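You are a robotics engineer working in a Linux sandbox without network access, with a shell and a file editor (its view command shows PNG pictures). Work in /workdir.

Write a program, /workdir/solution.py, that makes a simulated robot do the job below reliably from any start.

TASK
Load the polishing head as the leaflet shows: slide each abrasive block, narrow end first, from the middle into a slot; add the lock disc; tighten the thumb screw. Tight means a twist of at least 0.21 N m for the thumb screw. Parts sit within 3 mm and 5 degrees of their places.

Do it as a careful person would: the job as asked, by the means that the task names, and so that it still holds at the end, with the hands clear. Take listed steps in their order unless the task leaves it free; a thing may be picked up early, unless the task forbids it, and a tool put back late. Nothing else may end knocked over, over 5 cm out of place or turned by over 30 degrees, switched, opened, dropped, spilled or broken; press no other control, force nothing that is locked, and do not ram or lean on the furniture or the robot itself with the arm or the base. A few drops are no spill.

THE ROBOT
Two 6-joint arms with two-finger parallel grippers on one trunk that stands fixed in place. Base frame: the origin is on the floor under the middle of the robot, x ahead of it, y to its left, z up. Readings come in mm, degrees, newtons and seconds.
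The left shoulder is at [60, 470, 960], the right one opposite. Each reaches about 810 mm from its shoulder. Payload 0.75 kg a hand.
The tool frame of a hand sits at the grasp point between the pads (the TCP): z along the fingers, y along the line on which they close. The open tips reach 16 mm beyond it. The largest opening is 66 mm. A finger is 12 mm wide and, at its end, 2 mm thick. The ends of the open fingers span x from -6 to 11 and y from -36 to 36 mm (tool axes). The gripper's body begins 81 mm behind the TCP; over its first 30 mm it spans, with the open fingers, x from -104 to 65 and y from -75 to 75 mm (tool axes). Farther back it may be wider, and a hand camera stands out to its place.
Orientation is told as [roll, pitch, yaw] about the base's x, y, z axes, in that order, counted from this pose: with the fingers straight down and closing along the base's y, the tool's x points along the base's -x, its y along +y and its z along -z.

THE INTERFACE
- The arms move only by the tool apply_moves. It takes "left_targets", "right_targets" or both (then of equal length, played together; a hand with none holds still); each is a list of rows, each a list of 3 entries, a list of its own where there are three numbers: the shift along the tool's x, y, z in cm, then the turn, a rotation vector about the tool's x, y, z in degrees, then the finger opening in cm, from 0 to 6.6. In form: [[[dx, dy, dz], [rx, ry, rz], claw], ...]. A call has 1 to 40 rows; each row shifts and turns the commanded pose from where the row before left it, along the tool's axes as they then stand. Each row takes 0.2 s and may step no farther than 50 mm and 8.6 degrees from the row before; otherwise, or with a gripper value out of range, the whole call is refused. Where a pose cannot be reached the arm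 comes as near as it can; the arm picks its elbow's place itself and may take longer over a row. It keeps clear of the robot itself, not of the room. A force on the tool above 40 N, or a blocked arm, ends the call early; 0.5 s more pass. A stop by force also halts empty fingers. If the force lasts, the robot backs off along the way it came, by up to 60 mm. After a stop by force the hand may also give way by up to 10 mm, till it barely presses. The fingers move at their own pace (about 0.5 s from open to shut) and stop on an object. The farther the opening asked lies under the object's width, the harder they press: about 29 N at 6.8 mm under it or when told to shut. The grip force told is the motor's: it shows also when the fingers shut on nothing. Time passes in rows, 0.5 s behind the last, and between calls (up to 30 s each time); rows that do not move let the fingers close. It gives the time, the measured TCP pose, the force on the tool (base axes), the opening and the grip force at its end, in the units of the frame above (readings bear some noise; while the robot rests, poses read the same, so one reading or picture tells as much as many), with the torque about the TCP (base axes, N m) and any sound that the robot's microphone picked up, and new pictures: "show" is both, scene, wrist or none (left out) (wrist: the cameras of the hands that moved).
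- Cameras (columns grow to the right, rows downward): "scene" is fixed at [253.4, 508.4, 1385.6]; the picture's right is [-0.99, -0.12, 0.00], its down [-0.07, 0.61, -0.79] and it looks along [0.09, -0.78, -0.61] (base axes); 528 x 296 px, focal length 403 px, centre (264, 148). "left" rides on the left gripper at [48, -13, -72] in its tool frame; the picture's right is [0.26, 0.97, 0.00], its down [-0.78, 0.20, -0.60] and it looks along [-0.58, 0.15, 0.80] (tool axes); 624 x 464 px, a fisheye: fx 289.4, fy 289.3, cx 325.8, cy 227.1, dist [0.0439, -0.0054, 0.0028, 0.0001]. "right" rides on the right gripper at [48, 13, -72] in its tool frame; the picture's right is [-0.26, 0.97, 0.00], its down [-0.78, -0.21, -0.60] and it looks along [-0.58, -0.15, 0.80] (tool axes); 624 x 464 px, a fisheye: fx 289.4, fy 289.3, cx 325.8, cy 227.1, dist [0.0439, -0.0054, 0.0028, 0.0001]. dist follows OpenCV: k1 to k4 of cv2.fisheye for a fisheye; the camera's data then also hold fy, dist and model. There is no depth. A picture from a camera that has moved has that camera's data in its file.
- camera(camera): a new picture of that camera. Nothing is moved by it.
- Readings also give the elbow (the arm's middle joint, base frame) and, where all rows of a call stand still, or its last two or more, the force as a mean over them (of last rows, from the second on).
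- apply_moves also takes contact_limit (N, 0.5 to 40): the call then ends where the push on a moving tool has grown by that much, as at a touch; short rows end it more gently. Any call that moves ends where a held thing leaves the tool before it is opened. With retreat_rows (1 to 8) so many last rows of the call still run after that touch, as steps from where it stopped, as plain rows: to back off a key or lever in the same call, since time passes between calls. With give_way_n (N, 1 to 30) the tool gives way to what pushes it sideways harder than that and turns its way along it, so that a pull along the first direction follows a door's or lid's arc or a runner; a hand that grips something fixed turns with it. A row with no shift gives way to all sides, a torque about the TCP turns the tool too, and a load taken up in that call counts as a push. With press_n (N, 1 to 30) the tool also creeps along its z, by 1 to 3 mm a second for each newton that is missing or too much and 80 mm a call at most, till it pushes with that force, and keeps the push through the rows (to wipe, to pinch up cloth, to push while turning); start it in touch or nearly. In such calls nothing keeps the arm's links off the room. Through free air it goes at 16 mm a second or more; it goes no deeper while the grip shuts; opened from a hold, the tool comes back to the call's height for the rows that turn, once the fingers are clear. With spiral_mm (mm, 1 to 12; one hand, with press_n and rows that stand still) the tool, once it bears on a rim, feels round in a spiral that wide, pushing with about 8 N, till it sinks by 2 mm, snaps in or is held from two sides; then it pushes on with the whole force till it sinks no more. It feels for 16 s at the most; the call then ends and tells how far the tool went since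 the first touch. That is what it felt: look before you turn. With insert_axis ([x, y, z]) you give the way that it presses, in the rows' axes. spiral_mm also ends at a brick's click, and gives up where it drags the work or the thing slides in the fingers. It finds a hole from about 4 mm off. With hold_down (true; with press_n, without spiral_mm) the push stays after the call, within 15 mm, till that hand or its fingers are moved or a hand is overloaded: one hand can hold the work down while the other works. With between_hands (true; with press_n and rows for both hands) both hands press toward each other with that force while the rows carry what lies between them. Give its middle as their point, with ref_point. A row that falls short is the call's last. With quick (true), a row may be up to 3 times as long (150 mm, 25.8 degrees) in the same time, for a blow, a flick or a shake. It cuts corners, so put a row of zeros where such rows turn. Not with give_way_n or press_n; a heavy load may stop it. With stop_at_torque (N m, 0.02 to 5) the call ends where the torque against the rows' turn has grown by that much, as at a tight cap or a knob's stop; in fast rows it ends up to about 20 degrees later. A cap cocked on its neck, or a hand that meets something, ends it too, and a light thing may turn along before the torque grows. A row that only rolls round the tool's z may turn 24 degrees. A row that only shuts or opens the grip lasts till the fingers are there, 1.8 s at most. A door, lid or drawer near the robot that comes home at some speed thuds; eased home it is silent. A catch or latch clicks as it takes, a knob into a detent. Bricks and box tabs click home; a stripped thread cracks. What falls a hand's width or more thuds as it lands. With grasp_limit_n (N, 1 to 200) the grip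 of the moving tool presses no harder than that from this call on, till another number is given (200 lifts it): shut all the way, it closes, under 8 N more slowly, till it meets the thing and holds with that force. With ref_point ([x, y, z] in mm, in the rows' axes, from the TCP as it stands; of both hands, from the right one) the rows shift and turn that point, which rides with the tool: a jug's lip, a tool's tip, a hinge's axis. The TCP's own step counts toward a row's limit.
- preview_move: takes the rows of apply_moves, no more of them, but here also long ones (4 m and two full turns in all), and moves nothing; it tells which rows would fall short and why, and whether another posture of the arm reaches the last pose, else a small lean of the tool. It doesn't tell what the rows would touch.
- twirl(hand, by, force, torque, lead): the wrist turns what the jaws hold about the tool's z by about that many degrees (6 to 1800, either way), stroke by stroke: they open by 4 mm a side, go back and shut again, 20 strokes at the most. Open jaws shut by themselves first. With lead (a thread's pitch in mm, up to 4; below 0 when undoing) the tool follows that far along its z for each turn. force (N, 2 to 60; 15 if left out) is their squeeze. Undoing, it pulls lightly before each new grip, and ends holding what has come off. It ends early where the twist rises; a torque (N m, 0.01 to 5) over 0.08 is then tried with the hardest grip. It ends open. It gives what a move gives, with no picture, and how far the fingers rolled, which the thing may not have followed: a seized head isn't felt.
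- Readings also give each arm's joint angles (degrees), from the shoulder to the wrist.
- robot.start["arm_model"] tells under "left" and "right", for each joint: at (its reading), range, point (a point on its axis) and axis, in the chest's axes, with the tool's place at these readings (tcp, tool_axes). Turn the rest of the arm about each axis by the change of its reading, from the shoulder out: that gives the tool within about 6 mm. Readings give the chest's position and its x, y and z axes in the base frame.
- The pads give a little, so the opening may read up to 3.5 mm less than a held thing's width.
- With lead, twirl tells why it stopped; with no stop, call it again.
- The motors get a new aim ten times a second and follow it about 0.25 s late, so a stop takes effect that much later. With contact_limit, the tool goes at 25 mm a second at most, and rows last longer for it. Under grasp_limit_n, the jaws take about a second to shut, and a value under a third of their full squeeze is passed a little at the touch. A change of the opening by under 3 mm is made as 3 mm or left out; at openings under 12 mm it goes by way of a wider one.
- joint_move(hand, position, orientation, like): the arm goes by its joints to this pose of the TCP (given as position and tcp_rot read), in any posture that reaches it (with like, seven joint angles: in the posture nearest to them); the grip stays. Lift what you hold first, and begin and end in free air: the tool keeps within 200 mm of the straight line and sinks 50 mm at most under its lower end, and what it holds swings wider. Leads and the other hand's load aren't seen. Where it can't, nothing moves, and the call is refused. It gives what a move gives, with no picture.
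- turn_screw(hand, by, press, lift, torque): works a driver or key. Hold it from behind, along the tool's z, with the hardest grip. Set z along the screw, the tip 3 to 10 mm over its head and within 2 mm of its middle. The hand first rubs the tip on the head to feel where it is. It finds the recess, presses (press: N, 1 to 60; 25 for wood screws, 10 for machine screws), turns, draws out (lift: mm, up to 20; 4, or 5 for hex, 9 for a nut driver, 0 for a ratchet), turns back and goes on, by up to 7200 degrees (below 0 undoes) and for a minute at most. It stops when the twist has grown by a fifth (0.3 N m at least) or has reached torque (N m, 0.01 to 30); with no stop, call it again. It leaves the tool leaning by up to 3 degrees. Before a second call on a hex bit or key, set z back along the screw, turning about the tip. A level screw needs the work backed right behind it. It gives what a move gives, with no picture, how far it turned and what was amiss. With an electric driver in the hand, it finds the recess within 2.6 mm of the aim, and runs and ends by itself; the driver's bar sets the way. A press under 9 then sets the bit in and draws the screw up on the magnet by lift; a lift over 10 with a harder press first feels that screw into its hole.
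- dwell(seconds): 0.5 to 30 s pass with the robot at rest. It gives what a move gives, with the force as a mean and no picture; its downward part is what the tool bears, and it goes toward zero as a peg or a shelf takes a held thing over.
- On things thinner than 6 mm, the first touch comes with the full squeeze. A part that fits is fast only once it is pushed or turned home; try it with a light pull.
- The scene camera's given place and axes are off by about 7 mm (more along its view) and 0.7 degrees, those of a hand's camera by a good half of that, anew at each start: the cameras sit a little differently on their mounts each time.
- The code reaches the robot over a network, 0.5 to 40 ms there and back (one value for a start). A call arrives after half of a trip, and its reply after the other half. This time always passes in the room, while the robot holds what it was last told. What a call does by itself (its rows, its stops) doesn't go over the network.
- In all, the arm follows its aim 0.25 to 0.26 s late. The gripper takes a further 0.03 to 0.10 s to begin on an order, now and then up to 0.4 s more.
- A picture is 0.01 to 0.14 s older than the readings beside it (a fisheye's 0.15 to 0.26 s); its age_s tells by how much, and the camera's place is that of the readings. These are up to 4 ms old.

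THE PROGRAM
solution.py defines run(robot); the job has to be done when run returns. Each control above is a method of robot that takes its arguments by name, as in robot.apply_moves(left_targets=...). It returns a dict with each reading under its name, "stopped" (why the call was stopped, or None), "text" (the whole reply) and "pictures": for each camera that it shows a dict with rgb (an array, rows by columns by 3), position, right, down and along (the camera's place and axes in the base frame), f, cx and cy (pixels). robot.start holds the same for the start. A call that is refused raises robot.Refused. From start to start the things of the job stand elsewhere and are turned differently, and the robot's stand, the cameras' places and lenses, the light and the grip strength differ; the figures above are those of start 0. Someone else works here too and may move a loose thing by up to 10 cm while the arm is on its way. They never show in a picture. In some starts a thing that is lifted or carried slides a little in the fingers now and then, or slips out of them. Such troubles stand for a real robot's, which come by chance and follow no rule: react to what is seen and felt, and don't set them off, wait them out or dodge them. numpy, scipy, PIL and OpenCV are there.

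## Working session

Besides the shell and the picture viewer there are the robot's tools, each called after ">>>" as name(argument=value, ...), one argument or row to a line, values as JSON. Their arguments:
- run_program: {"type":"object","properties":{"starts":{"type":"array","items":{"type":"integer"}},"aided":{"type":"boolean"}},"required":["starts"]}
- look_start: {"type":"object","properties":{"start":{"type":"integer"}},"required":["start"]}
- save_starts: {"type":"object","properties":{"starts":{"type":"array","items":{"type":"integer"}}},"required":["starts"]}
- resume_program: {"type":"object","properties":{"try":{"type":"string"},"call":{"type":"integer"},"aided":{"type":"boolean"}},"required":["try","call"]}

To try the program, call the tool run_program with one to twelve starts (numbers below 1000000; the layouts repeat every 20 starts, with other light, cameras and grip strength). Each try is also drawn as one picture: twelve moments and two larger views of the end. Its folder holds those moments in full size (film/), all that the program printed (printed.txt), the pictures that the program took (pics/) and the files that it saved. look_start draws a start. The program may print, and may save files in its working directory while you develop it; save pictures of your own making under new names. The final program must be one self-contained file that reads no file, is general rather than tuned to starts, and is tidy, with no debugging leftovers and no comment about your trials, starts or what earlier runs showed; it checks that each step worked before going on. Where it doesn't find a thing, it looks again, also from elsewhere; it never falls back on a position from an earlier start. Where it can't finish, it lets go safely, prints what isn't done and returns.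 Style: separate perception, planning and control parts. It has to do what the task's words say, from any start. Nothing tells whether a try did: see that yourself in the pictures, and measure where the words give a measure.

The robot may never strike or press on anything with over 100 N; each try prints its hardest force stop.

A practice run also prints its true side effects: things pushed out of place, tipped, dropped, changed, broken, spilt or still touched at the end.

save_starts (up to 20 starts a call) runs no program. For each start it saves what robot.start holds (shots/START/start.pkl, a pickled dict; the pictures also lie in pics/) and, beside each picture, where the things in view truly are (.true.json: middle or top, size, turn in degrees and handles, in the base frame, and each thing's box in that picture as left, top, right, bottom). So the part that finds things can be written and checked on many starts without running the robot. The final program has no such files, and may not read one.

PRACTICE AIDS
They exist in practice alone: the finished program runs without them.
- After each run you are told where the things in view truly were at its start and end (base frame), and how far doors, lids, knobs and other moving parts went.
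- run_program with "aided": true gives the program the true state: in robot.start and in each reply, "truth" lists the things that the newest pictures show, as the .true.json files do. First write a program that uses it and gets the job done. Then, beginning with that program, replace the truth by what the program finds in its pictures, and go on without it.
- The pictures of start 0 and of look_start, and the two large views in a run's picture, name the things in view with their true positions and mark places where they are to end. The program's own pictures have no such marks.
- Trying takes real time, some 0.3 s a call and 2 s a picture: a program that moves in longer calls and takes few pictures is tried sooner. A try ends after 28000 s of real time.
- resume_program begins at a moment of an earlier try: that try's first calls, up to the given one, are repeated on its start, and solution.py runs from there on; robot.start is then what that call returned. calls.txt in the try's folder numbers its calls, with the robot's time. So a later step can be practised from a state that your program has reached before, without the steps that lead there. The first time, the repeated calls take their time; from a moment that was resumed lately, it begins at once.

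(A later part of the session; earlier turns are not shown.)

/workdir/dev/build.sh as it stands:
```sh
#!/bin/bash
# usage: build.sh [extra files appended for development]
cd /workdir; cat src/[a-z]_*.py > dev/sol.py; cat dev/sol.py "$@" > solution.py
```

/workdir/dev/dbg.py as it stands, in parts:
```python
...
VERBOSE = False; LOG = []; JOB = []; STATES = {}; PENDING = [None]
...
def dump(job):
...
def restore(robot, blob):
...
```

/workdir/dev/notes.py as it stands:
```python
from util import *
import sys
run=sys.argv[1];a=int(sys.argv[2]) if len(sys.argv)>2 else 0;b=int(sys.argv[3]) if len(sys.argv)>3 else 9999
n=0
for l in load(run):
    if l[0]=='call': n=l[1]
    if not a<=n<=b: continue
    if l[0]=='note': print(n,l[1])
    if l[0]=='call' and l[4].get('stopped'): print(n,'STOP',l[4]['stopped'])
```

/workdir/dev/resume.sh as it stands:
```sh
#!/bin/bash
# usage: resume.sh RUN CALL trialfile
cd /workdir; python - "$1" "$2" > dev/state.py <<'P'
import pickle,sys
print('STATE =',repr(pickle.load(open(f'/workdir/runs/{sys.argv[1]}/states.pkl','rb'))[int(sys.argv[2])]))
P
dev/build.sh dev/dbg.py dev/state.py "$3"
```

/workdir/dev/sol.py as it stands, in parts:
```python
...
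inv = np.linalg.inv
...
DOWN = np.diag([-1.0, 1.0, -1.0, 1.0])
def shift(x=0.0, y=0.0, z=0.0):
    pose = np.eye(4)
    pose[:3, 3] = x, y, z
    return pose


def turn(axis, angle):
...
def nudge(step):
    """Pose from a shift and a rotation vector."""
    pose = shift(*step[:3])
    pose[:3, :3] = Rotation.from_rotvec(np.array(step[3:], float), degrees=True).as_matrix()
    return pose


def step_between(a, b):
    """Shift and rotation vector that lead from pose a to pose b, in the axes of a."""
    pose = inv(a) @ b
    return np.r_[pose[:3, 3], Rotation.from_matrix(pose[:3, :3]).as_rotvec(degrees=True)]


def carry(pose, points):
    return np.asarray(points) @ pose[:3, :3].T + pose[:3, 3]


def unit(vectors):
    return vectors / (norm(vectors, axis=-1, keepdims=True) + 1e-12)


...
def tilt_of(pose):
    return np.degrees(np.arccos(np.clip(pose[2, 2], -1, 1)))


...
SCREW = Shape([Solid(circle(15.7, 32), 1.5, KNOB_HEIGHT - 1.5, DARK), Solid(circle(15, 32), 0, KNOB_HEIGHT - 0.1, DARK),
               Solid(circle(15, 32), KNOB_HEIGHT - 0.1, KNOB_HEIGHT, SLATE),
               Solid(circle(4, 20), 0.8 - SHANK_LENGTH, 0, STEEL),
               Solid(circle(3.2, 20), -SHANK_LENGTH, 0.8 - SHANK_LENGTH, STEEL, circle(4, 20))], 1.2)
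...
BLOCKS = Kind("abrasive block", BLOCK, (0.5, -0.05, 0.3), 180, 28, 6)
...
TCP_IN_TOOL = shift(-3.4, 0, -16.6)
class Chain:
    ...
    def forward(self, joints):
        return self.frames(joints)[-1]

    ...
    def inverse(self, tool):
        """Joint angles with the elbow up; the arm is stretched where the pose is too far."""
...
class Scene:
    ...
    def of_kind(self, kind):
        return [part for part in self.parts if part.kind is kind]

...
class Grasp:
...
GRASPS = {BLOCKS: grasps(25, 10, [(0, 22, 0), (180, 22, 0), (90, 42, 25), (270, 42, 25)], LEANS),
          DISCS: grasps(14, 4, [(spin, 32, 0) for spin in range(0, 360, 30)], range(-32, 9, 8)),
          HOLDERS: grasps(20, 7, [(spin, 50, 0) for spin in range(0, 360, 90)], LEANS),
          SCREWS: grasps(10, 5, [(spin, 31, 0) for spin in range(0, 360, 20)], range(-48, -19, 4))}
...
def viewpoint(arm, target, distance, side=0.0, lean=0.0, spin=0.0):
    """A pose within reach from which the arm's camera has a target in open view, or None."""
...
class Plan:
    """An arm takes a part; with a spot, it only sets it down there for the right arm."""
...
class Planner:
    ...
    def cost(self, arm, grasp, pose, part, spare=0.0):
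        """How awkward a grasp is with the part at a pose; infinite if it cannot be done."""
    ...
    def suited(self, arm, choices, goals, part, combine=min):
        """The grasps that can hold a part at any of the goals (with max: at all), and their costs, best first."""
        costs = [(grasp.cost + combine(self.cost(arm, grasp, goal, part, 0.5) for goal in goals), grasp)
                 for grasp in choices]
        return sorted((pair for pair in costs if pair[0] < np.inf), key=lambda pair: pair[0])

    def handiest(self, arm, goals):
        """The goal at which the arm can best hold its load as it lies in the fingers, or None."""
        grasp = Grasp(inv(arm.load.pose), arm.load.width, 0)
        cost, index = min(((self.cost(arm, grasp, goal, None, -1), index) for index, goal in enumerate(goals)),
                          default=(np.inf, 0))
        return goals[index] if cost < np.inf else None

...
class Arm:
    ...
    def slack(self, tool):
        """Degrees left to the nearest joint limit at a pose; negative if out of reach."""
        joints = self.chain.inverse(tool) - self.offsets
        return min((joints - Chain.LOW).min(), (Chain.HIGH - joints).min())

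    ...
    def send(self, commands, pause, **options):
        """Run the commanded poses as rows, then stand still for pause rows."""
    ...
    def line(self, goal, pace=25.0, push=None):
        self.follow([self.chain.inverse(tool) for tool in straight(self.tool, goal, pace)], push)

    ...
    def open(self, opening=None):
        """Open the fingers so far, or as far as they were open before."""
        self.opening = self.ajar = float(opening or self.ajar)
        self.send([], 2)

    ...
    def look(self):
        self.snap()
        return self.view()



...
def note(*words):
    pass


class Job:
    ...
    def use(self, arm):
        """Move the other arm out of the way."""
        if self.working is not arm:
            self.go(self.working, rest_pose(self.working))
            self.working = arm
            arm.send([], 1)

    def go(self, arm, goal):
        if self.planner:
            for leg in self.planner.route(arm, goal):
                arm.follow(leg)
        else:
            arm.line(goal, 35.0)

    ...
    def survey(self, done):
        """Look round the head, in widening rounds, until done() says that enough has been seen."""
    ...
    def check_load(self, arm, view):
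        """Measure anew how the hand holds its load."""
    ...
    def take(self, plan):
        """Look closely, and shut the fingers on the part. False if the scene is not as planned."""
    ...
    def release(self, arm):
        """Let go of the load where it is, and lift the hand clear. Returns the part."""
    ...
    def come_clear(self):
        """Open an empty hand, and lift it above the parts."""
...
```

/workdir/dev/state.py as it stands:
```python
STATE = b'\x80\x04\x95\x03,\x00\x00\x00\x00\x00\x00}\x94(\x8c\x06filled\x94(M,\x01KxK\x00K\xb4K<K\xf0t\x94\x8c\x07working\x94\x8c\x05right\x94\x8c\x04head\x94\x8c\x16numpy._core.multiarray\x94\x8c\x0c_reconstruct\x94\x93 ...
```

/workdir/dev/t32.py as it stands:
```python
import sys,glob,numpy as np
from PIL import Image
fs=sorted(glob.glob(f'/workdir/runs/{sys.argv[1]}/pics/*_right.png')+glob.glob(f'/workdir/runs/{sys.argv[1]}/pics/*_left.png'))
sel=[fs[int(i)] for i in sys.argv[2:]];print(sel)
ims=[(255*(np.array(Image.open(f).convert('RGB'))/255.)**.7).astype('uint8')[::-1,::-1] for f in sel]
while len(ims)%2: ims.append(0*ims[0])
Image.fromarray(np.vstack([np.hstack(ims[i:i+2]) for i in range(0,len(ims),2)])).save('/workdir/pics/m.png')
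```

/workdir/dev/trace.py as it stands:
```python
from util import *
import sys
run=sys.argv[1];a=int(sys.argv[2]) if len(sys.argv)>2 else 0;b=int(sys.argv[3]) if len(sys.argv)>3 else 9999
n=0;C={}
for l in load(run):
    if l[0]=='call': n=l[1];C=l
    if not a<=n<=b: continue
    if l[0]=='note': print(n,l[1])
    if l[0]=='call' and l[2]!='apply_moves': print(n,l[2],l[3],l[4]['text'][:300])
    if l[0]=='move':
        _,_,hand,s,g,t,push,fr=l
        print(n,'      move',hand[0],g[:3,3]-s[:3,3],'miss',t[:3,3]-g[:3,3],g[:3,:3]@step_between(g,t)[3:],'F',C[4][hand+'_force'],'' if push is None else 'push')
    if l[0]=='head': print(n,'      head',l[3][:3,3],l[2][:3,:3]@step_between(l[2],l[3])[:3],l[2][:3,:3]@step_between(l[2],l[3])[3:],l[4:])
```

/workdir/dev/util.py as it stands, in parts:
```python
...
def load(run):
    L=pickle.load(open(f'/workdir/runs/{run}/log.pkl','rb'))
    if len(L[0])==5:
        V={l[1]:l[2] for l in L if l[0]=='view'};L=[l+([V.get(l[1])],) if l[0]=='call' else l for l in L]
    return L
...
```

>>> resume_program(
  try="028_start5",
  call=425,
  aided=true,
)

```text
start 5: the program ran to its end; ended at 920 s after 16 calls; force stops 0; side effects: none; picture: runs/032_start5/film.png
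truly, at the start (base frame, mm): abrasive block middle [393.0, 186.0, 740.0], turned -69.0 degrees; abrasive block middle [360.0, 100.0, 740.0], turned 29.0 degrees; abrasive block middle [373.0, -9.0, 740.0], turned 3.0 degrees; abrasive block middle [330.0, -74.0, 740.0], turned -82.0 degrees; abrasive block middle [346.0, -269.0, 740.0], turned 156.0 degrees; abrasive block middle [364.0, -192.0, 740.0], turned -54.0 degrees; lock disc middle [462.0, 55.0, 729.0], turned -83.0 degrees; thumb screw middle [472.0, 181.0, 744.0], turned -78.0 degrees; screw holder middle [472.0, 181.0, 734.0], turned -75.0 degrees; polishing head middle [525.0, -110.0, 746.0], turned -90.0 degrees; laid stone strip middle [603.0, 102.0, 728.0], turned 44.0 degrees; laid stone strip middle [605.0, 207.0, 728.0], turned 44.0 degrees; laid stone strip middle [616.0, 154.0, 728.0], turned -46.0 degrees; laid stone strip middle [627.0, 101.0, 728.0], turned 44.0 degrees; laid stone strip middle [629.0, 206.0, 728.0], turned 44.0 degrees; laid stone strip middle [640.0, 153.0, 728.0], turned -46.0 degrees
truly, at the end (base frame, mm): abrasive block middle [468.0, -144.0, 784.0], turned -150.0 degrees; abrasive block middle [583.0, -77.0, 784.0], turned 30.0 degrees; abrasive block middle [467.0, -77.0, 784.0], turned 150.0 degrees; abrasive block middle [525.0, -177.0, 784.0], turned -90.0 degrees; abrasive block middle [525.0, -44.0, 784.0], turned 90.0 degrees; abrasive block middle [583.0, -143.0, 784.0], turned -30.0 degrees; lock disc middle [526.0, -109.0, 773.0], turned -110.0 degrees; thumb screw middle [459.0, -245.0, 741.0], turned -87.0 degrees; polishing head middle [525.0, -110.0, 746.0], turned -90.0 degrees; screw holder middle [340.0, -11.0, 734.0], turned -75.0 degrees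; broken stone strip middle [583.0, 478.0, 724.0], turned -28.0 degrees; laid stone strip middle [608.0, 312.0, 728.0], turned 44.0 degrees; laid stone strip middle [621.0, 364.0, 728.0], turned -46.0 degrees
[{'name': 'thumb screw', 'centre': [459.0, -245.0, 741.0], 'size': [32.0, 32.0, 42.0], 'yaw': -87.0, 'tilt': 180, 'foot_top_z': [720.0, 761.0]}]
[{'name': 'thumb screw', 'centre': [459.0, -245.0, 741.0], 'size': [32.0, 32.0, 42.0], 'yaw': -87.0, 'tilt': 180, 'foot_top_z': [720.0, 761.0]}]
[{'name': 'thumb screw', 'centre': [459.0, -245.0, 741.0], 'size': [32.0, 32.0, 42.0], 'yaw': -87.0, 'tilt': 180, 'foot_top_z': [720.0, 761.0]}]
[{'name': 'thumb screw', 'centre': [459.0, -245.0, 741.0], 'size': [32.0, 32.0, 42.0], 'yaw': -87.0, 'tilt': 180, 'foot_top_z': [720.0, 761.0]}]
calls 16 robot time 919.8 cpu 0
```

```bash
cd /workdir && python dev/t32.py 032_start5 -4 -3 -2 -1
```

```text
['/workdir/runs/032_start5/pics/489_right.png', '/workdir/runs/032_start5/pics/491_right.png', '/workdir/runs/032_start5/pics/493_right.png', '/workdir/runs/032_start5/pics/495_right.png']
```

View /workdir/pics/m.png

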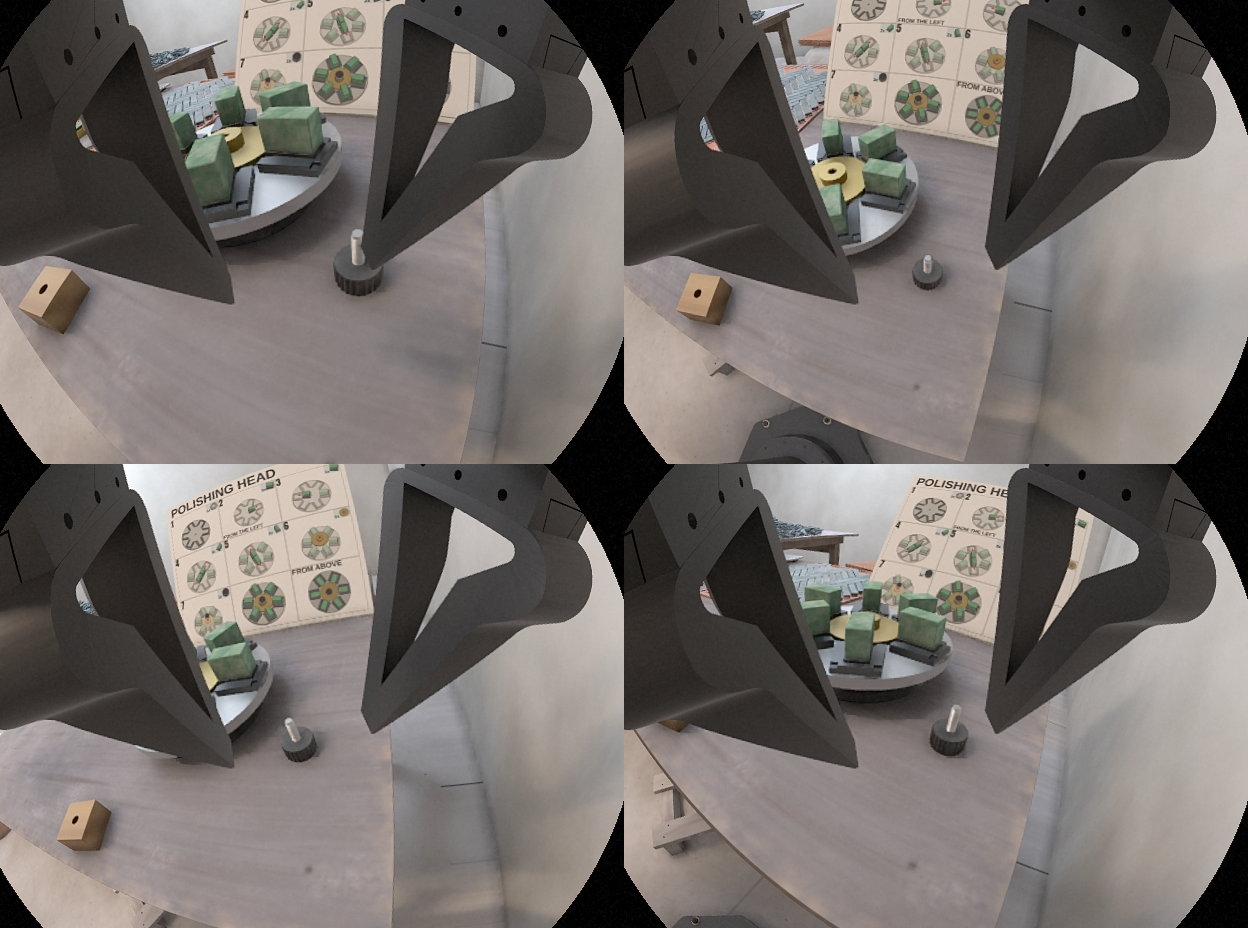

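```bash
cd /workdir && cat > dev/tr_a.py <<'E'
def trial(robot):
    global VERBOSE; VERBOSE = True
    job = restore(robot, STATE); arm, scene = job.right, job.scene
    g = inv(arm.load.pose); y = g[:3, 1]; note('closing axis', y, tilt_of(g @ DOWN))
    best = None
    for t in (62, -62):
        R = nudge(np.r_[0, 0, 0, unit(y * [1, 1, 0]) * t])
        R = shift(z=-carry(R, SCREW.points)[:, 2].min()) @ R
        for yaw in range(0, 360, 15):
            p = shift(380, -250, scene.table) @ turn('z', yaw) @ R
            c = job.planner.cost(arm, Grasp(g, 30, 0), p, None, 0)
            if best is None or c < best[0]: best = c, p
    note(best[0], tilt_of(best[1] @ g @ DOWN), arm.chain.inverse(best[1] @ g))
    job.go(arm, shift(z=20) @ best[1] @ g); job.check_load(arm, arm.look())
    arm.line(best[1] @ inv(arm.load.pose), 6.0, push=(0, 0, -4))
    job.release(arm)
    for k in range(2):
        arm.send([], 5); arm.look(); print([t for t in robot.truth if 'screw' in t['name'] and 'holder' not in t['name']])
    for stance in ((200, 0, 0, 0), (150, 30, 20, 40), (120, -30, 20, -40)):
        job.go(arm, viewpoint(arm, np.array([400, -250, scene.table]), *stance)); arm.look()
    print([t for t in robot.truth if 'screw' in t['name'] and 'holder' not in t['name']])
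E
dev/resume.sh 028_start5 425 dev/tr_a.py
```

```text
(no output)
```

>>> resume_program(
  try="028_start5",
  call=425,
  aided=true,
)

```text
start 5: the program ran to its end; ended at 930 s after 19 calls; force stops 0; side effects: none; picture: runs/033_start5/film.png
truly, at the start (base frame, mm): abrasive block middle [393.0, 186.0, 740.0], turned -69.0 degrees; abrasive block middle [360.0, 100.0, 740.0], turned 29.0 degrees; abrasive block middle [373.0, -9.0, 740.0], turned 3.0 degrees; abrasive block middle [330.0, -74.0, 740.0], turned -82.0 degrees; abrasive block middle [346.0, -269.0, 740.0], turned 156.0 degrees; abrasive block middle [364.0, -192.0, 740.0], turned -54.0 degrees; lock disc middle [462.0, 55.0, 729.0], turned -83.0 degrees; thumb screw middle [472.0, 181.0, 744.0], turned -78.0 degrees; screw holder middle [472.0, 181.0, 734.0], turned -75.0 degrees; polishing head middle [525.0, -110.0, 746.0], turned -90.0 degrees; laid stone strip middle [603.0, 102.0, 728.0], turned 44.0 degrees; laid stone strip middle [605.0, 207.0, 728.0], turned 44.0 degrees; laid stone strip middle [616.0, 154.0, 728.0], turned -46.0 degrees; laid stone strip middle [627.0, 101.0, 728.0], turned 44.0 degrees; laid stone strip middle [629.0, 206.0, 728.0], turned 44.0 degrees; laid stone strip middle [640.0, 153.0, 728.0], turned -46.0 degrees
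truly, at the end (base frame, mm): abrasive block middle [468.0, -144.0, 784.0], turned -150.0 degrees; abrasive block middle [583.0, -77.0, 784.0], turned 30.0 degrees; abrasive block middle [467.0, -77.0, 784.0], turned 150.0 degrees; abrasive block middle [525.0, -177.0, 784.0], turned -90.0 degrees; abrasive block middle [525.0, -44.0, 784.0], turned 90.0 degrees; abrasive block middle [583.0, -143.0, 784.0], turned -30.0 degrees; lock disc middle [526.0, -109.0, 773.0], turned -110.0 degrees; thumb screw middle [377.0, -253.0, 732.0], turned 2.0 degrees; polishing head middle [525.0, -110.0, 746.0], turned -90.0 degrees; screw holder middle [340.0, -11.0, 734.0], turned -75.0 degrees; broken stone strip middle [583.0, 478.0, 724.0], turned -28.0 degrees; laid stone strip middle [608.0, 312.0, 728.0], turned 44.0 degrees; laid stone strip middle [621.0, 364.0, 728.0], turned -46.0 degrees
0 closing axis [-0.64  0.76 -0.  ] 19.14384649076725
0 26.59018832166775 42.85654465169576 [ 54.87  45.42  96.57 -39.58  68.22 -35.15]
4   held [-0.15 -0.01  0.16  0.51 -0.01  0.01] 0.43 183 30.0
[{'name': 'thumb screw', 'centre': [377.0, -253.0, 732.0], 'size': [32.0, 32.0, 42.0], 'yaw': 2.0, 'tilt': 64, 'foot_top_z': [703.0, 762.0]}]
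[{'name': 'thumb screw', 'centre': [377.0, -253.0, 732.0], 'size': [32.0, 32.0, 42.0], 'yaw': 2.0, 'tilt': 64, 'foot_top_z': [703.0, 762.0]}]
[{'name': 'thumb screw', 'centre': [377.0, -253.0, 732.0], 'size': [32.0, 32.0, 42.0], 'yaw': 2.0, 'tilt': 64, 'foot_top_z': [703.0, 762.0]}]
calls 19 robot time 930.4 cpu 1
```

```bash
cd /workdir && python dev/t32.py 033_start5 -4 -3 -2 -1
```

```text
['/workdir/runs/033_start5/pics/491_right.png', '/workdir/runs/033_start5/pics/494_right.png', '/workdir/runs/033_start5/pics/496_right.png', '/workdir/runs/033_start5/pics/498_right.png']
```

View /workdir/pics/m.png

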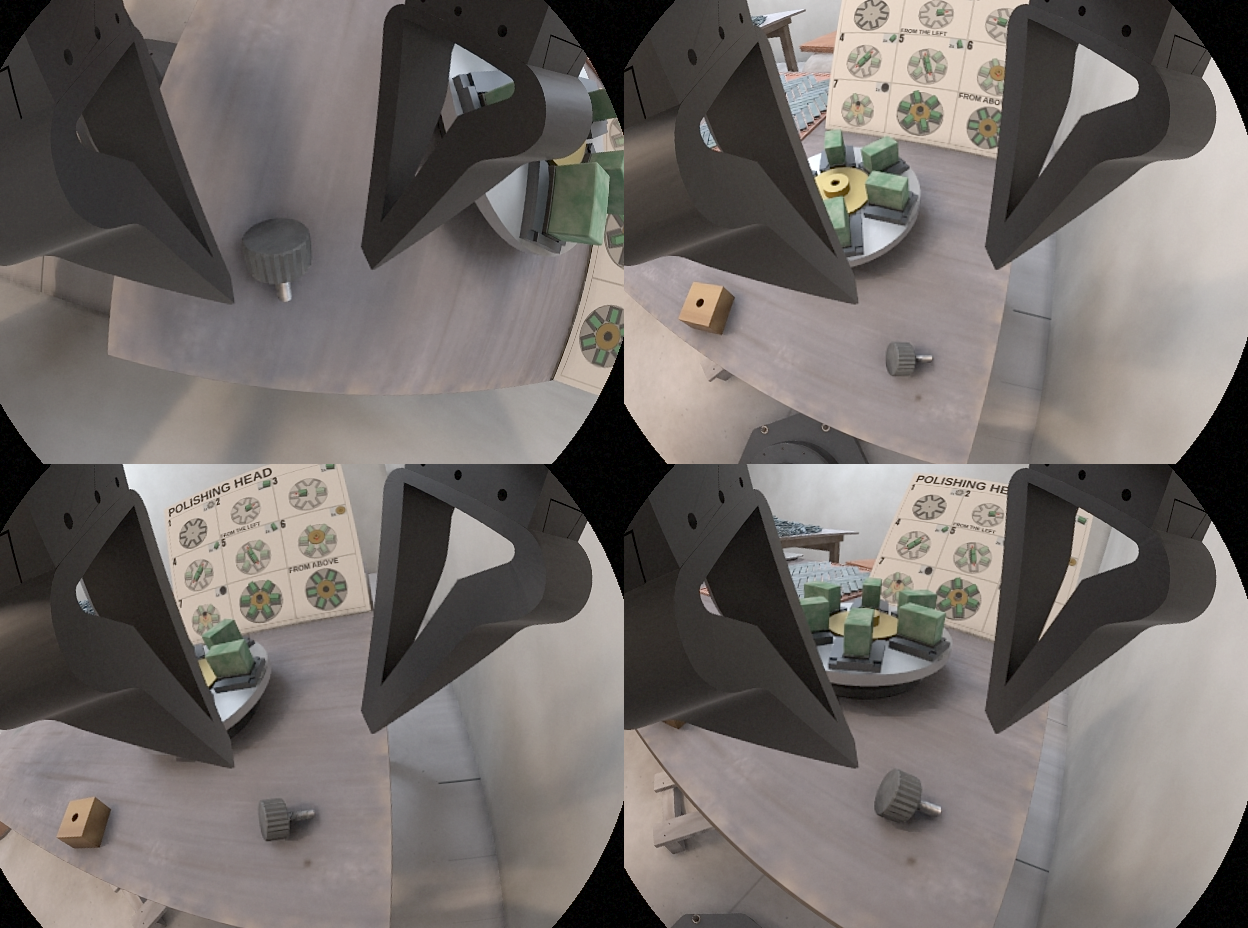

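```bash
cd /workdir && cd dev && python notes.py 028_start3 0 45 | head; cd ..; cat > dev/tr_a.py <<'E'
def trial(robot):
    global VERBOSE; VERBOSE = False
    job = restore(robot, STATE); scene, pl = job.scene, job.planner
    blocks = sorted(scene.of_kind(BLOCKS), key=lambda p: p.pose[1, 3])
    H = scene.head
    drops = [('x', 42, 30, None), ('y', 50, 30, None), ('y', 50, 110, None), ('x', 10, 40, H @ shift(-10, 55, 8)), ('x', 45, 30, H @ shift(10, -30, 8)), ('x', 35, 90, None)]
    for b, (axis, ang, h, where) in zip(blocks, drops):
      try:
        best = (np.inf,)
        for arm in (job.right, job.left):
            base = shift(*(where if where is not None else b.pose)[:3, 3])
            goals = [shift(z=h) @ base @ turn('z', yaw) @ turn(axis, s * ang) for yaw in range(0, 360, 30) for s in (1, -1)]
            c, g = pl.best(arm, pl.suited(arm, GRASPS[BLOCKS][:22], goals, b), b.pose, b)
            if c < best[0]: best = c, arm, g, goals
        c, arm, g, goals = best
        if not (job.take(Plan(arm, b, g)) or job.take(Plan(arm, b, g))): print('no take'); continue
        job.go(arm, pl.handiest(arm, goals) @ inv(arm.load.pose))
        arm.load = None; arm.open(66); arm.send([], 5); job.come_clear(); arm.look()
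      except Setback: job.come_clear()
    print('survey from', robot.n)
    scene.see_parts = lambda *a: None
    job.survey(lambda: False)
    del scene.see_parts
    seen = {}
    for l in LOG:
        if l[0] == 'view':
            for t in l[7] or []:
                if 'block' in t['name'] and l[1] > 0: seen[tuple(t['centre'])] = (l[1], t['yaw'], t['tilt'])
    print({k: v for k, v in seen.items() if v[0] > robot.n - 100})
E
dev/resume.sh 028_start3 30 dev/tr_a.py; sed -n 28,32p runs/028_start3/calls.txt
```

```text
26 calibrated {'right': array([ 0.45,  0.44, -0.44, -1.51, -0.21,  1.02]), 'left': array([-0.58,  0.49, -0.38,  2.05, -0.61, -1.51])} [ 478.56 -210.52  760.76] -29.85756572891612
32 take right abrasive block [ 391.65 -359.65  716.55] -19 lead 0.16 spin 0 lean 0 False
35   seen True [-2.26 -1.09  1.86 -0.06 -0.05  0.26] 0.38
38   seen True [ 0.32 -0.14 -0.57  0.25  0.14  0.03] 0.5
40   shut 21.1 [-0.49  0.36  0.3  -0.26  0.08  0.54]
41 STOP stopped in row 9 (right hand): the held thing left the tool; the commanded pose is now the measured one
41 !! the right arm was stopped: stopped in row 9 (right hand): the held thing left the tool; the commanded pose is now the measured one
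45 take right abrasive block [302.29   6.29 717.61] -107 lead 0.33 spin 180 lean 0 False
28 88.3 s apply_moves
29 92.8 s apply_moves
30 93.5 s apply_moves
31 98.5 s apply_moves
32 99.2 s apply_moves
```

```bash
cd /workdir && dev/resume.sh 028_start3 32 dev/tr_a.py
```

```text
(no output)
```

>>> resume_program(
  try="028_start3",
  call=32,
  aided=true,
)

```text
start 3: the program ran to its end; ended at 291 s after 148 calls; force stops 0; side effects: none; picture: runs/034_start3/film.png
truly, at the start (base frame, mm): abrasive block middle [299.0, 6.0, 740.0], turned -107.0 degrees; abrasive block middle [277.0, -69.0, 740.0], turned -96.0 degrees; abrasive block middle [333.0, -115.0, 740.0], turned -85.0 degrees; abrasive block middle [336.0, -228.0, 740.0], turned -175.0 degrees; abrasive block middle [387.0, -359.0, 740.0], turned -19.0 degrees; abrasive block middle [488.0, -365.0, 740.0], turned -21.0 degrees; lock disc middle [413.0, -40.0, 729.0], turned -88.0 degrees; thumb screw middle [388.0, 85.0, 744.0], turned -68.0 degrees; screw holder middle [388.0, 85.0, 734.0], turned -65.0 degrees; laid stone strip middle [553.0, 2.0, 728.0], turned 44.0 degrees; laid stone strip middle [555.0, 107.0, 728.0], turned 44.0 degrees; laid stone strip middle [566.0, 54.0, 728.0], turned -46.0 degrees; laid stone strip middle [577.0, 1.0, 728.0], turned 44.0 degrees; laid stone strip middle [579.0, 106.0, 728.0], turned 44.0 degrees; laid stone strip middle [590.0, 53.0, 728.0], turned -46.0 degrees; polishing head middle [475.0, -210.0, 746.0], turned -90.0 degrees
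truly, at the end (base frame, mm): abrasive block middle [299.0, 6.0, 740.0], turned -107.0 degrees; abrasive block middle [277.0, -69.0, 740.0], turned -96.0 degrees; abrasive block middle [333.0, -115.0, 740.0], turned -85.0 degrees; abrasive block middle [336.0, -228.0, 740.0], turned -175.0 degrees; abrasive block middle [379.0, -359.0, 740.0], turned 1.0 degrees; abrasive block middle [490.0, -372.0, 740.0], turned -22.0 degrees; lock disc middle [413.0, -40.0, 729.0], turned -88.0 degrees; thumb screw middle [388.0, 85.0, 744.0], turned -68.0 degrees; screw holder middle [388.0, 85.0, 734.0], turned -65.0 degrees; laid stone strip middle [555.0, 107.0, 728.0], turned 44.0 degrees; laid stone strip middle [566.0, 54.0, 728.0], turned -46.0 degrees; laid stone strip middle [553.0, 2.0, 728.0], turned 44.0 degrees; laid stone strip middle [579.0, 106.0, 728.0], turned 44.0 degrees; laid stone strip middle [590.0, 53.0, 728.0], turned -46.0 degrees; laid stone strip middle [577.0, 1.0, 728.0], turned 44.0 degrees; laid stone strip middle [568.0, 159.0, 728.0], turned -46.0 degrees
 degrees)
  #113 TEXT right hand out of reach, approached as far as the arm can: row 1 (row 1: joint 6 at its end (1 is at the shoulder); short by 20.0 mm and 6.0 degrees)
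  #114 TEXT right hand out of reach, approached as far as the arm can: row 2 (row 2: the arm would meet the robot's body; short by 7.0 mm and 3.0 degrees)
  #116 TEXT right hand out of reach, approached as far as the arm can: row 2 (row 2: the arm would meet the robot's body; short by 28.0 mm and 8.0 degrees)
  #117 TEXT right hand out of reach, approached as far as the arm can: row 1 (row 1: the arm would meet the robot's body; short by 7.0 mm and 1.0 degrees)
  #119 TEXT right hand out of reach, approached as far as the arm can: row 1 (row 1: the arm would meet the robot's body; short by 6.0 mm and 7.0 degrees)
  #120 TEXT right hand out of reach, approached as far as the arm can: row 3 (row 3: joint 6 at its end (1 is at the shoulder); short by 10.0 mm and 1.0 degrees)
  #128 TEXT right hand out of reach, approached as far as the arm can: row 1 (row 1: joint 6 at its end (1 is at the shoulder); short by 30.0 mm and 7.0 degrees)
  #131 TEXT right hand out of reach, approached as far as the arm can: row 1 (row 1: joint 6 at its end (1 is at the shoulder); short by 3.0 mm and 1.0 degrees)
  #133 TEXT right hand out of reach, approached as far as the arm can: row 3 (row 3: the arm would meet the robot's body; short by 8.0 mm and 8.0 degrees)
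  #134 TEXT right hand out of reach, approached as far as the arm can: row 1 (row 1: the arm would meet the robot's body; short by 25.0 mm and 5.0 degrees)
  #136 TEXT right hand out of reach, approached as far as the arm can: row 2 (row 2: joint 6 at its end (1 is at the shoulder); short by 17.0 mm and 5.0 degrees)
  #139 TEXT right hand out of reach, approached as far as the arm can: row 1 (row 1: joint 6 at its end (1 is at the shoulder); short by 7.0 mm and 6.0 degrees)
  #142 TEXT right hand out of reach, approached as far as the arm can: row 3 (row 3: the arm would meet the robot's body; short by 3.0 mm and 8.0 degrees)
  #143 TEXT right hand out of reach, approached as far as the arm can: row 1 (row 1: the arm would meet the robot's body; short by 16.0 mm and 4.0 degrees)
{(299.0, 6.0, 740.0): (148, -107.0, 0), (277.0, -69.0, 740.0): (148, -96.0, 0), (333.0, -115.0, 740.0): (148, -85.0, 0), (336.0, -228.0, 740.0): (148, -175.0, 0), (490.0, -372.0, 740.0): (148, -22.0, 0), (379.0, -359.0, 740.0): (148, 1.0, 0)}
calls 148 robot time 290.8 cpu 11
```

```bash
cd /workdir && head -30 runs/034_start3/printed.txt | cut -c1-220; cd dev; python trace.py 034_start3 0 48 | cut -c1-200
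```

```text
  #9 STOP stopped in row 9 (right hand): the held thing left the tool; the commanded pose is now the measured one
9 !! the right arm was stopped: stopped in row 9 (right hand): the held thing left the tool; the commanded pose is now the measured one
  #35 TEXT right hand out of reach, approached as far as the arm can: row 33 (row 33: the arm would meet the robot's body; short by 6.0 mm and 3.0 degrees)
  #36 TEXT right hand out of reach, approached as far as the arm can: row 2 (row 2: the arm would meet the robot's body; short by 11.0 mm and 4.0 degrees)
  #39 TEXT right hand out of reach, approached as far as the arm can: row 1 (row 1: the arm would meet the robot's body; short by 4.0 mm and 1.0 degrees)
  #40 TEXT right hand out of reach, approached as far as the arm can: row 4 (row 4: the arm would meet the robot's body; short by 6.0 mm and 1.0 degrees)
  #41 TEXT right hand out of reach, approached as far as the arm can: row 2 (row 2: the arm would meet the robot's body; short by 3.0 mm and 0.0 degrees)
  #42 TEXT right hand out of reach, approached as far as the arm can: row 3 (row 3: the arm would meet the robot's body; short by 24.0 mm and 2.0 degrees)
  #44 TEXT right hand out of reach, approached as far as the arm can: row 8 (row 8: the arm would meet the robot's body; short by 30.0 mm and 6.0 degrees)
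  #45 TEXT right hand out of reach, approached as far as the arm can: row 1 (row 1: the arm would meet the robot's body; short by 30.0 mm and 4.0 degrees)
  #46 TEXT right hand out of reach, approached as far as the arm can: row 1 (row 1: the arm would meet the robot's body; short by 34.0 mm and 5.0 degrees)
  #47 TEXT right hand out of reach, approached as far as the arm can: row 1 (row 1: the arm would meet the robot's body; short by 38.0 mm and 5.0 degrees)
  #49 TEXT right hand out of reach, approached as far as the arm can: row 1 (row 1: the arm would meet the robot's body; short by 43.0 mm and 6.0 degrees)
  #50 TEXT right hand out of reach, approached as far as the arm can: row 1 (row 1: the arm would meet the robot's body; short by 32.0 mm and 2.0 degrees)
  #51 TEXT right hand out of reach, approached as far as the arm can: row 1 (row 1: the arm would meet the robot's body; short by 39.0 mm and 1.0 degrees)
  #52 TEXT right hand out of reach, approached as far as the arm can: row 1 (row 1: the arm would meet the robot's body; short by 27.0 mm and 8.0 degrees)
no take
  #55 TEXT right hand out of reach, approached as far as the arm can: row 1 (row 1: the arm would meet the robot's body; short by 23.0 mm and 7.0 degrees)
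  #56 TEXT right hand out of reach, approached as far as the arm can: row 1 (row 1: the arm would meet the robot's body; short by 5.0 mm and 3.0 degrees)
  #57 TEXT right hand out of reach, approached as far as the arm can: row 1 (row 1: the arm would meet the robot's body; short by 2.0 mm and 5.0 degrees)
  #58 TEXT right hand out of reach, approached as far as the arm can: row 1 (row 1: the arm would meet the robot's body; short by 3.0 mm and 6.0 degrees)
  #59 TEXT right hand out of reach, approached as far as the arm can: row 1 (row 1: the arm would meet the robot's body; short by 9.0 mm and 3.0 degrees)
  #62 TEXT right hand out of reach, approached as far as the arm can: row 1 (row 1: the arm would meet the robot's body; short by 7.0 mm and 8.0 degrees)
  #63 TEXT right hand out of reach, approached as far as the arm can: row 1 (row 1: the arm would meet the robot's body; short by 37.0 mm and 5.0 degrees)
  #64 TEXT right hand out of reach, approached as far as the arm can: row 5 (row 5: the arm would meet the robot's body; short by 4.0 mm and 1.0 degrees)
  #65 TEXT right hand out of reach, approached as far as the arm can: row 1 (row 1: the arm would meet the robot's body; short by 14.0 mm and 8.0 degrees)
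no take
  #68 TEXT right hand out of reach, approached as far as the arm can: row 1 (row 1: the arm would meet the robot's body; short by 16.0 mm and 7.0 degrees)
  #69 TEXT right hand out of reach, approached as far as the arm can: row 1 (row 1: the arm would meet the robot's body; short by 33.0 mm and 6.0 degrees)
  #70 TEXT right hand out of reach, approached as far as the arm can: row 1 (row 1: the arm would meet the robot's body; short by 35.0 mm and 8.0 degrees)
0 take right abrasive block [ 493.34 -365.66  716.08] -21 lead 0.16 spin 0 lean 0 False
1       move r [ 208.77 -223.98 -133.72] miss [0.26 1.81 1.72] [ 0.33 -0.05  0.03] F [-7.3, -1.4, 2.6] 
2       move r [ -0.26  -1.81 -17.39] miss [0.37 0.19 0.64] [ 0.17 -0.29 -0.01] F [0.3, 0.0, 3.7] 
4   seen True [-2.89 -1.6   1.38  0.07  0.11  0.46] 0.42
5       move r [ -3.32  -0.13 -43.96] miss [0.66 0.59 0.93] [0.07 0.02 0.24] F [1.5, -0.2, 2.7] 
6   seen True [ 0.08 -0.33 -0.03  0.09 -0.03 -0.09] 0.49
7       move r [-0.52 -0.95 -0.86] miss [-0.01 -0.42 -0.54] [-0.05 -0.11 -0.16] F [8.3, 1.9, -3.1] 
8   shut 21.1 [-0.32  0.58  0.44 -0.09  0.03  0.46]
9 !! the right arm was stopped: stopped in row 9 (right hand): the held thing left the tool; the commanded pose is now the measured one
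9       move r [ 0.    0.   74.76] miss [-2.14 -1.9  -3.69] [-0.48  0.83 -0.  ] F [-3.7, -1.0, 0.4] 
12       move r [ 0.    0.   33.68] miss [-1.76 -0.75 -4.37] [-0.14  0.34  0.  ] F [-0.1, -0.3, -5.4] 
12 take right abrasive block [ 391.65 -359.65  716.55] -19 lead 0.16 spin 0 lean 32 False
13       move r [-88.58   8.47 -40.63] miss [3.05 3.01 3.28] [ 0.51 -0.73  0.17] F [7.1, 3.1, -3.5] 
14       move r [ -3.05  -3.01 -16.96] miss [0.69 0.1  1.34] [ 0.19  0.09 -0.08] F [0.9, 2.0, 3.8] 
16   seen True [-1.73 -0.94  1.42 -0.01  0.13  0.42] 0.38
17       move r [ -2.38  -0.18 -44.74] miss [0.45 0.94 0.57] [0.12 0.11 0.16] F [-3.3, -2.0, 4.4] 
18   seen True [-0.21 -0.41  0.01  0.06  0.31  0.05] 0.51
19       move r [-0.79 -1.43 -0.59] miss [-1.41 -1.78 -0.46] [-0.16  0.3   0.05] F [-0.8, 1.1, -3.5] 
20       move r [1.48 1.72 0.42] miss [ 0.65  0.9  -0.01] [ 0.27 -0.28  0.21] F [-3.6, -0.9, -0.5] 
21       move r [-0.59 -0.94 -0.17] miss [0.8  0.84 0.37] [ 0.29 -0.18 -0.  ] F [-0.5, 0.8, -2.4] 
22       move r [-0.85 -0.78 -0.34] miss [0.85 0.76 0.34] [ 0.16 -0.24  0.04] F [1.1, 1.4, -1.4] 
23       move r [-0.84 -0.76 -0.34] miss [0.87 0.66 0.45] [ 0.17 -0.34  0.06] F [1.1, 2.0, -1.4] 
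24       move r [-0.84 -0.76 -0.34] miss [ 0.33 -0.32  0.03] [ 0.07 -0.1  -0.24] F [-0.1, -0.3, -1.9] 
25   shut 21.1 [-1.23 -0.85 -0.46 -0.26  0.16 -0.46]
26       move r [-0.    0.   41.83] miss [-0.31 -1.55 -0.11] [-0.2  -0.06 -0.51] F [5.3, 3.0, -6.9] 
27       move r [13.23  3.53  0.11] miss [-2.59  1.21 -1.05] [0.09 0.51 0.22] F [-8.2, -1.2, 2.0] 
28       move r [  2.59  -1.21 -23.19] miss [-0.04  0.19  0.07] [-0.12 -0.09  0.19] F [0.9, 0.5, 1.6] 
33       move r [-0.   -0.   85.05] miss [-1.82 -0.75 -2.74] [-0.11  0.56  0.02] F [-0.3, -0.7, -5.5] 
34 take right abrasive block [ 340.14 -227.7   716.98] -174 lead 0.15 spin 0 lean 40 False
35       move r [-60.09 133.24 -42.45] miss [ 7.32 -4.04  3.96] [ 1.87 -0.53 -3.8 ] F [4.1, 5.6, -5.8] 
36       move r [ -7.32   4.04 -16.41] miss [ 6.52 -5.39 15.55] [ 1.94 -0.24 -4.45] F [-1.1, -2.6, 3.4] 
38   seen True [ 1.56  0.47  1.01  0.66 -0.07 -0.23] 0.33
39       move r [ -8.35   3.99 -59.92] miss [ 6.73 -7.09 58.36] [ 2.91  0.1  -5.47] F [1.4, 0.8, -4.1] 
40       move r [-10.04   3.09 -59.  ] miss [  3.8  -23.64  61.88] [ 2.32  0.22 -3.49] F [1.3, 1.3, 3.6] 
41       move r [ -6.12  23.4  -63.57] miss [ -2.17 -30.54  63.17] [ 2.03 -2.02 -0.17] F [0.4, -1.2, 2.8] 
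42       move r [-23.2   25.48 -77.07] miss [  7.22 -37.91  77.55] [-3.92 -3.87 -2.2 ] F [0.4, 1.7, 3.2] 
43       move r [ 13.8   42.4  -70.35] miss [ -1.23 -69.95 120.25] [-4.7  -3.76 -3.11] F [1.8, 1.6, 4.3] 
44       move r [ -46.1    50.23 -131.57] miss [-55.3  -89.63  47.43] [-8.54  3.    0.03] F [1.1, 1.1, 1.7] 
45       move r [104.53 113.92 -41.85] miss [-106.37 -115.6    41.33] [-6.29 10.85 -0.61] F [1.2, 2.3, -3.0] 
46       move r [106.04 116.11 -40.99] miss [-106.14 -116.21   40.89] [-6.42 11.01 -0.64] F [2.7, 2.6, -3.1] 
47       move r [106.09 116.3  -40.83] miss [-106.19 -116.4    40.83] [-6.48 11.04 -0.66] F [1.6, 3.0, -3.1] 
48   seen False [ 0.  0.  0.  0.  0. -0.] 0.33
```

```bash
cd /workdir && cat dev/tr_b.py; head -c 1500 runs/029_start4/printed.txt
```

```text
def trial(robot):
    job = Job(robot); out = []
    rng = np.random.default_rng(0)
    def read(hand):
        pose = shift(*robot.last[f"{hand}_position"]); pose[:3, :3] = Rotation.from_euler("xyz", robot.last[f"{hand}_tcp_rot"], degrees=True).as_matrix()
        return pose @ DOWN
    arm = job.right
    job.use(arm); job.go(arm, shift(400, -150, 900) @ DOWN)
    at0 = arm.command @ TCP_IN_TOOL
    for k in range(260):
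        y = rng.uniform(-330, 130); yaw = rng.uniform(-180, 180); lean = rng.choice([0, 0, 8, 16, 24, 32]); z = rng.choice([735, 780, 900])
        R = turn('z', yaw) @ turn('y', lean * rng.choice([-1, 1])) @ DOWN
        tools = [shift(x, y, z) @ R for x in range(330, 130, -8)]
        if min(arm.slack(t) for t in tools[:1]) < 3: continue
        first = arm.chain.inverse(arm.command); last = arm.chain.inverse(tools[0])
        path = [arm.chain.forward(first + s * (last - first)) for s in np.linspace(0, 1, 9)[1:-1]] + tools
        rows = []; at = at0
        for t in path:
            s = step_between(at, t @ TCP_IN_TOOL); at = t @ TCP_IN_TOOL; rows.append([list(s[:3] / 10), list(s[3:]), 3.8])
        r = robot._r.preview_move(right_targets=rows)
        out.append((tools, r['text']))
        if len(out) < 4: print(r['text'], list(r))
    pickle.dump(out, open('prev.pkl', 'wb'))
right hand would fall short: row 19, 20, 21, 22, 23, 24, 25, 26, 27, 28, 29, 30, 31, 32 (row 19: the arm would meet the robot's body; short by 7.0 mm and 0.0 degrees; no clear posture reaches the last pose from here) ['stopped', 'text', 'right hand would fall short', 'truth', 'pictures']
right hand would fall short: row 22, 23, 24, 25, 26, 27, 28, 29, 30, 31, 32 (row 22: the arm would meet the robot's body; short by 6.0 mm and 0.0 degrees; no clear posture reaches the last pose from here) ['stopped', 'text', 'right hand would fall short', 'truth', 'pictures']
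every row is in reach ['stopped', 'text', 'every row is in reach', 'truth', 'pictures']
calls 3 robot time 7.5 cpu 1
```

```bash
cd /workdir && cat > dev/tr_b.py <<'E'
def trial(robot):
    job = Job(robot); out = []
    rng = np.random.default_rng(1)
    for arm, home in ((job.right, shift(400, -250, 950)), (job.left, shift(400, 250, 950))):
      job.use(arm); job.go(arm, home @ DOWN)
      at0 = arm.command @ TCP_IN_TOOL; n = 0
      while n < (420 if arm is job.right else 200):
        y = rng.uniform(-400, 200) if arm is job.right else rng.uniform(-150, 250)
        yaw = rng.uniform(-180, 180); lean = rng.uniform(-55, 55); z = rng.choice([735, 735, 780, 840, 920])
        R = turn('z', yaw) @ turn('y', lean) @ turn('z', rng.choice([0, 0, 0, rng.uniform(-90, 90)])) @ DOWN
        tools = [shift(x, y, z) @ R for x in range(470, 150, -10)]
        tools = [t for t in tools if arm.slack(t) > 3]
        if len(tools) < 8: continue
        J = np.array([arm.chain.inverse(t) for t in tools])
        bad = np.flatnonzero(np.abs(np.diff(J, axis=0)).max(1) > 15)
        if len(bad): tools = tools[:bad[0] + 1]
        if len(tools) < 6: continue
        first = arm.chain.inverse(arm.command); last = arm.chain.inverse(tools[0])
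        path = [arm.chain.forward(first + s * (last - first)) for s in np.linspace(0, 1, 9)[1:-1]] + tools
        rows = []; at = at0
        for t in path:
            s = step_between(at, t @ TCP_IN_TOOL); at = t @ TCP_IN_TOOL; rows.append([list(s[:3] / 10), list(s[3:]), 4.5])
        try: r = robot._r.preview_move(**{arm.hand + '_targets': rows})
        except robot.Refused: continue
        out.append((arm.hand, path, r['text'])); n += 1
    pickle.dump(out, open('prev.pkl', 'wb'))
E
dev/build.sh dev/dbg.py dev/tr_b.py
```

```text
(no output)
```

>>> run_program(
  starts=[4],
)

```text
start 4: the program ran to its end; ended at 39 s after 626 calls; force stops 0; side effects: none; picture: runs/035_start4/film.png
truly, at the start (base frame, mm): abrasive block middle [246.0, 141.0, 740.0], turned -67.0 degrees; abrasive block middle [242.0, 66.0, 740.0], turned 47.0 degrees; abrasive block middle [262.0, -98.0, 740.0], turned -96.0 degrees; abrasive block middle [246.0, -190.0, 740.0], turned 14.0 degrees; abrasive block middle [243.0, -272.0, 740.0], turned 138.0 degrees; abrasive block middle [370.0, -299.0, 740.0], turned -17.0 degrees; lock disc middle [358.0, 50.0, 729.0], turned -90.0 degrees; thumb screw middle [345.0, 158.0, 744.0], turned -86.0 degrees; screw holder middle [345.0, 158.0, 734.0], turned -83.0 degrees; polishing head middle [425.0, -110.0, 746.0], turned -90.0 degrees; laid stone strip middle [503.0, 102.0, 728.0], turned 44.0 degrees; laid stone strip middle [527.0, 101.0, 728.0], turned 44.0 degrees; laid stone strip middle [516.0, 154.0, 728.0], turned -46.0 degrees; laid stone strip middle [551.0, 101.0, 728.0], turned 44.0 degrees; laid stone strip middle [505.0, 207.0, 728.0], turned 44.0 degrees; laid stone strip middle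 [540.0, 153.0, 728.0], turned -46.0 degrees
truly, at the end (base frame, mm): abrasive block middle [246.0, 141.0, 740.0], turned -67.0 degrees; abrasive block middle [242.0, 66.0, 740.0], turned 47.0 degrees; abrasive block middle [262.0, -98.0, 740.0], turned -96.0 degrees; abrasive block middle [246.0, -190.0, 740.0], turned 14.0 degrees; abrasive block middle [243.0, -272.0, 740.0], turned 138.0 degrees; abrasive block middle [370.0, -299.0, 740.0], turned -17.0 degrees; lock disc middle [358.0, 50.0, 729.0], turned -90.0 degrees; thumb screw middle [345.0, 158.0, 744.0], turned -86.0 degrees; screw holder middle [345.0, 158.0, 734.0], turned -83.0 degrees; laid stone strip middle [505.0, 207.0, 728.0], turned 44.0 degrees; laid stone strip middle [518.0, 259.0, 728.0], turned -46.0 degrees; laid stone strip middle [508.0, 312.0, 728.0], turned 44.0 degrees; laid stone strip middle [529.0, 206.0, 728.0], turned 44.0 degrees; laid stone strip middle [542.0, 259.0, 728.0], turned -46.0 degrees; laid stone strip middle [531.0, 312.0, 728.0], turned 44.0 degrees; laid stone strip middle [516.0, 154.0, 728.0], turned -46.0 degrees
calls 6 robot time 30.3 cpu 5
```

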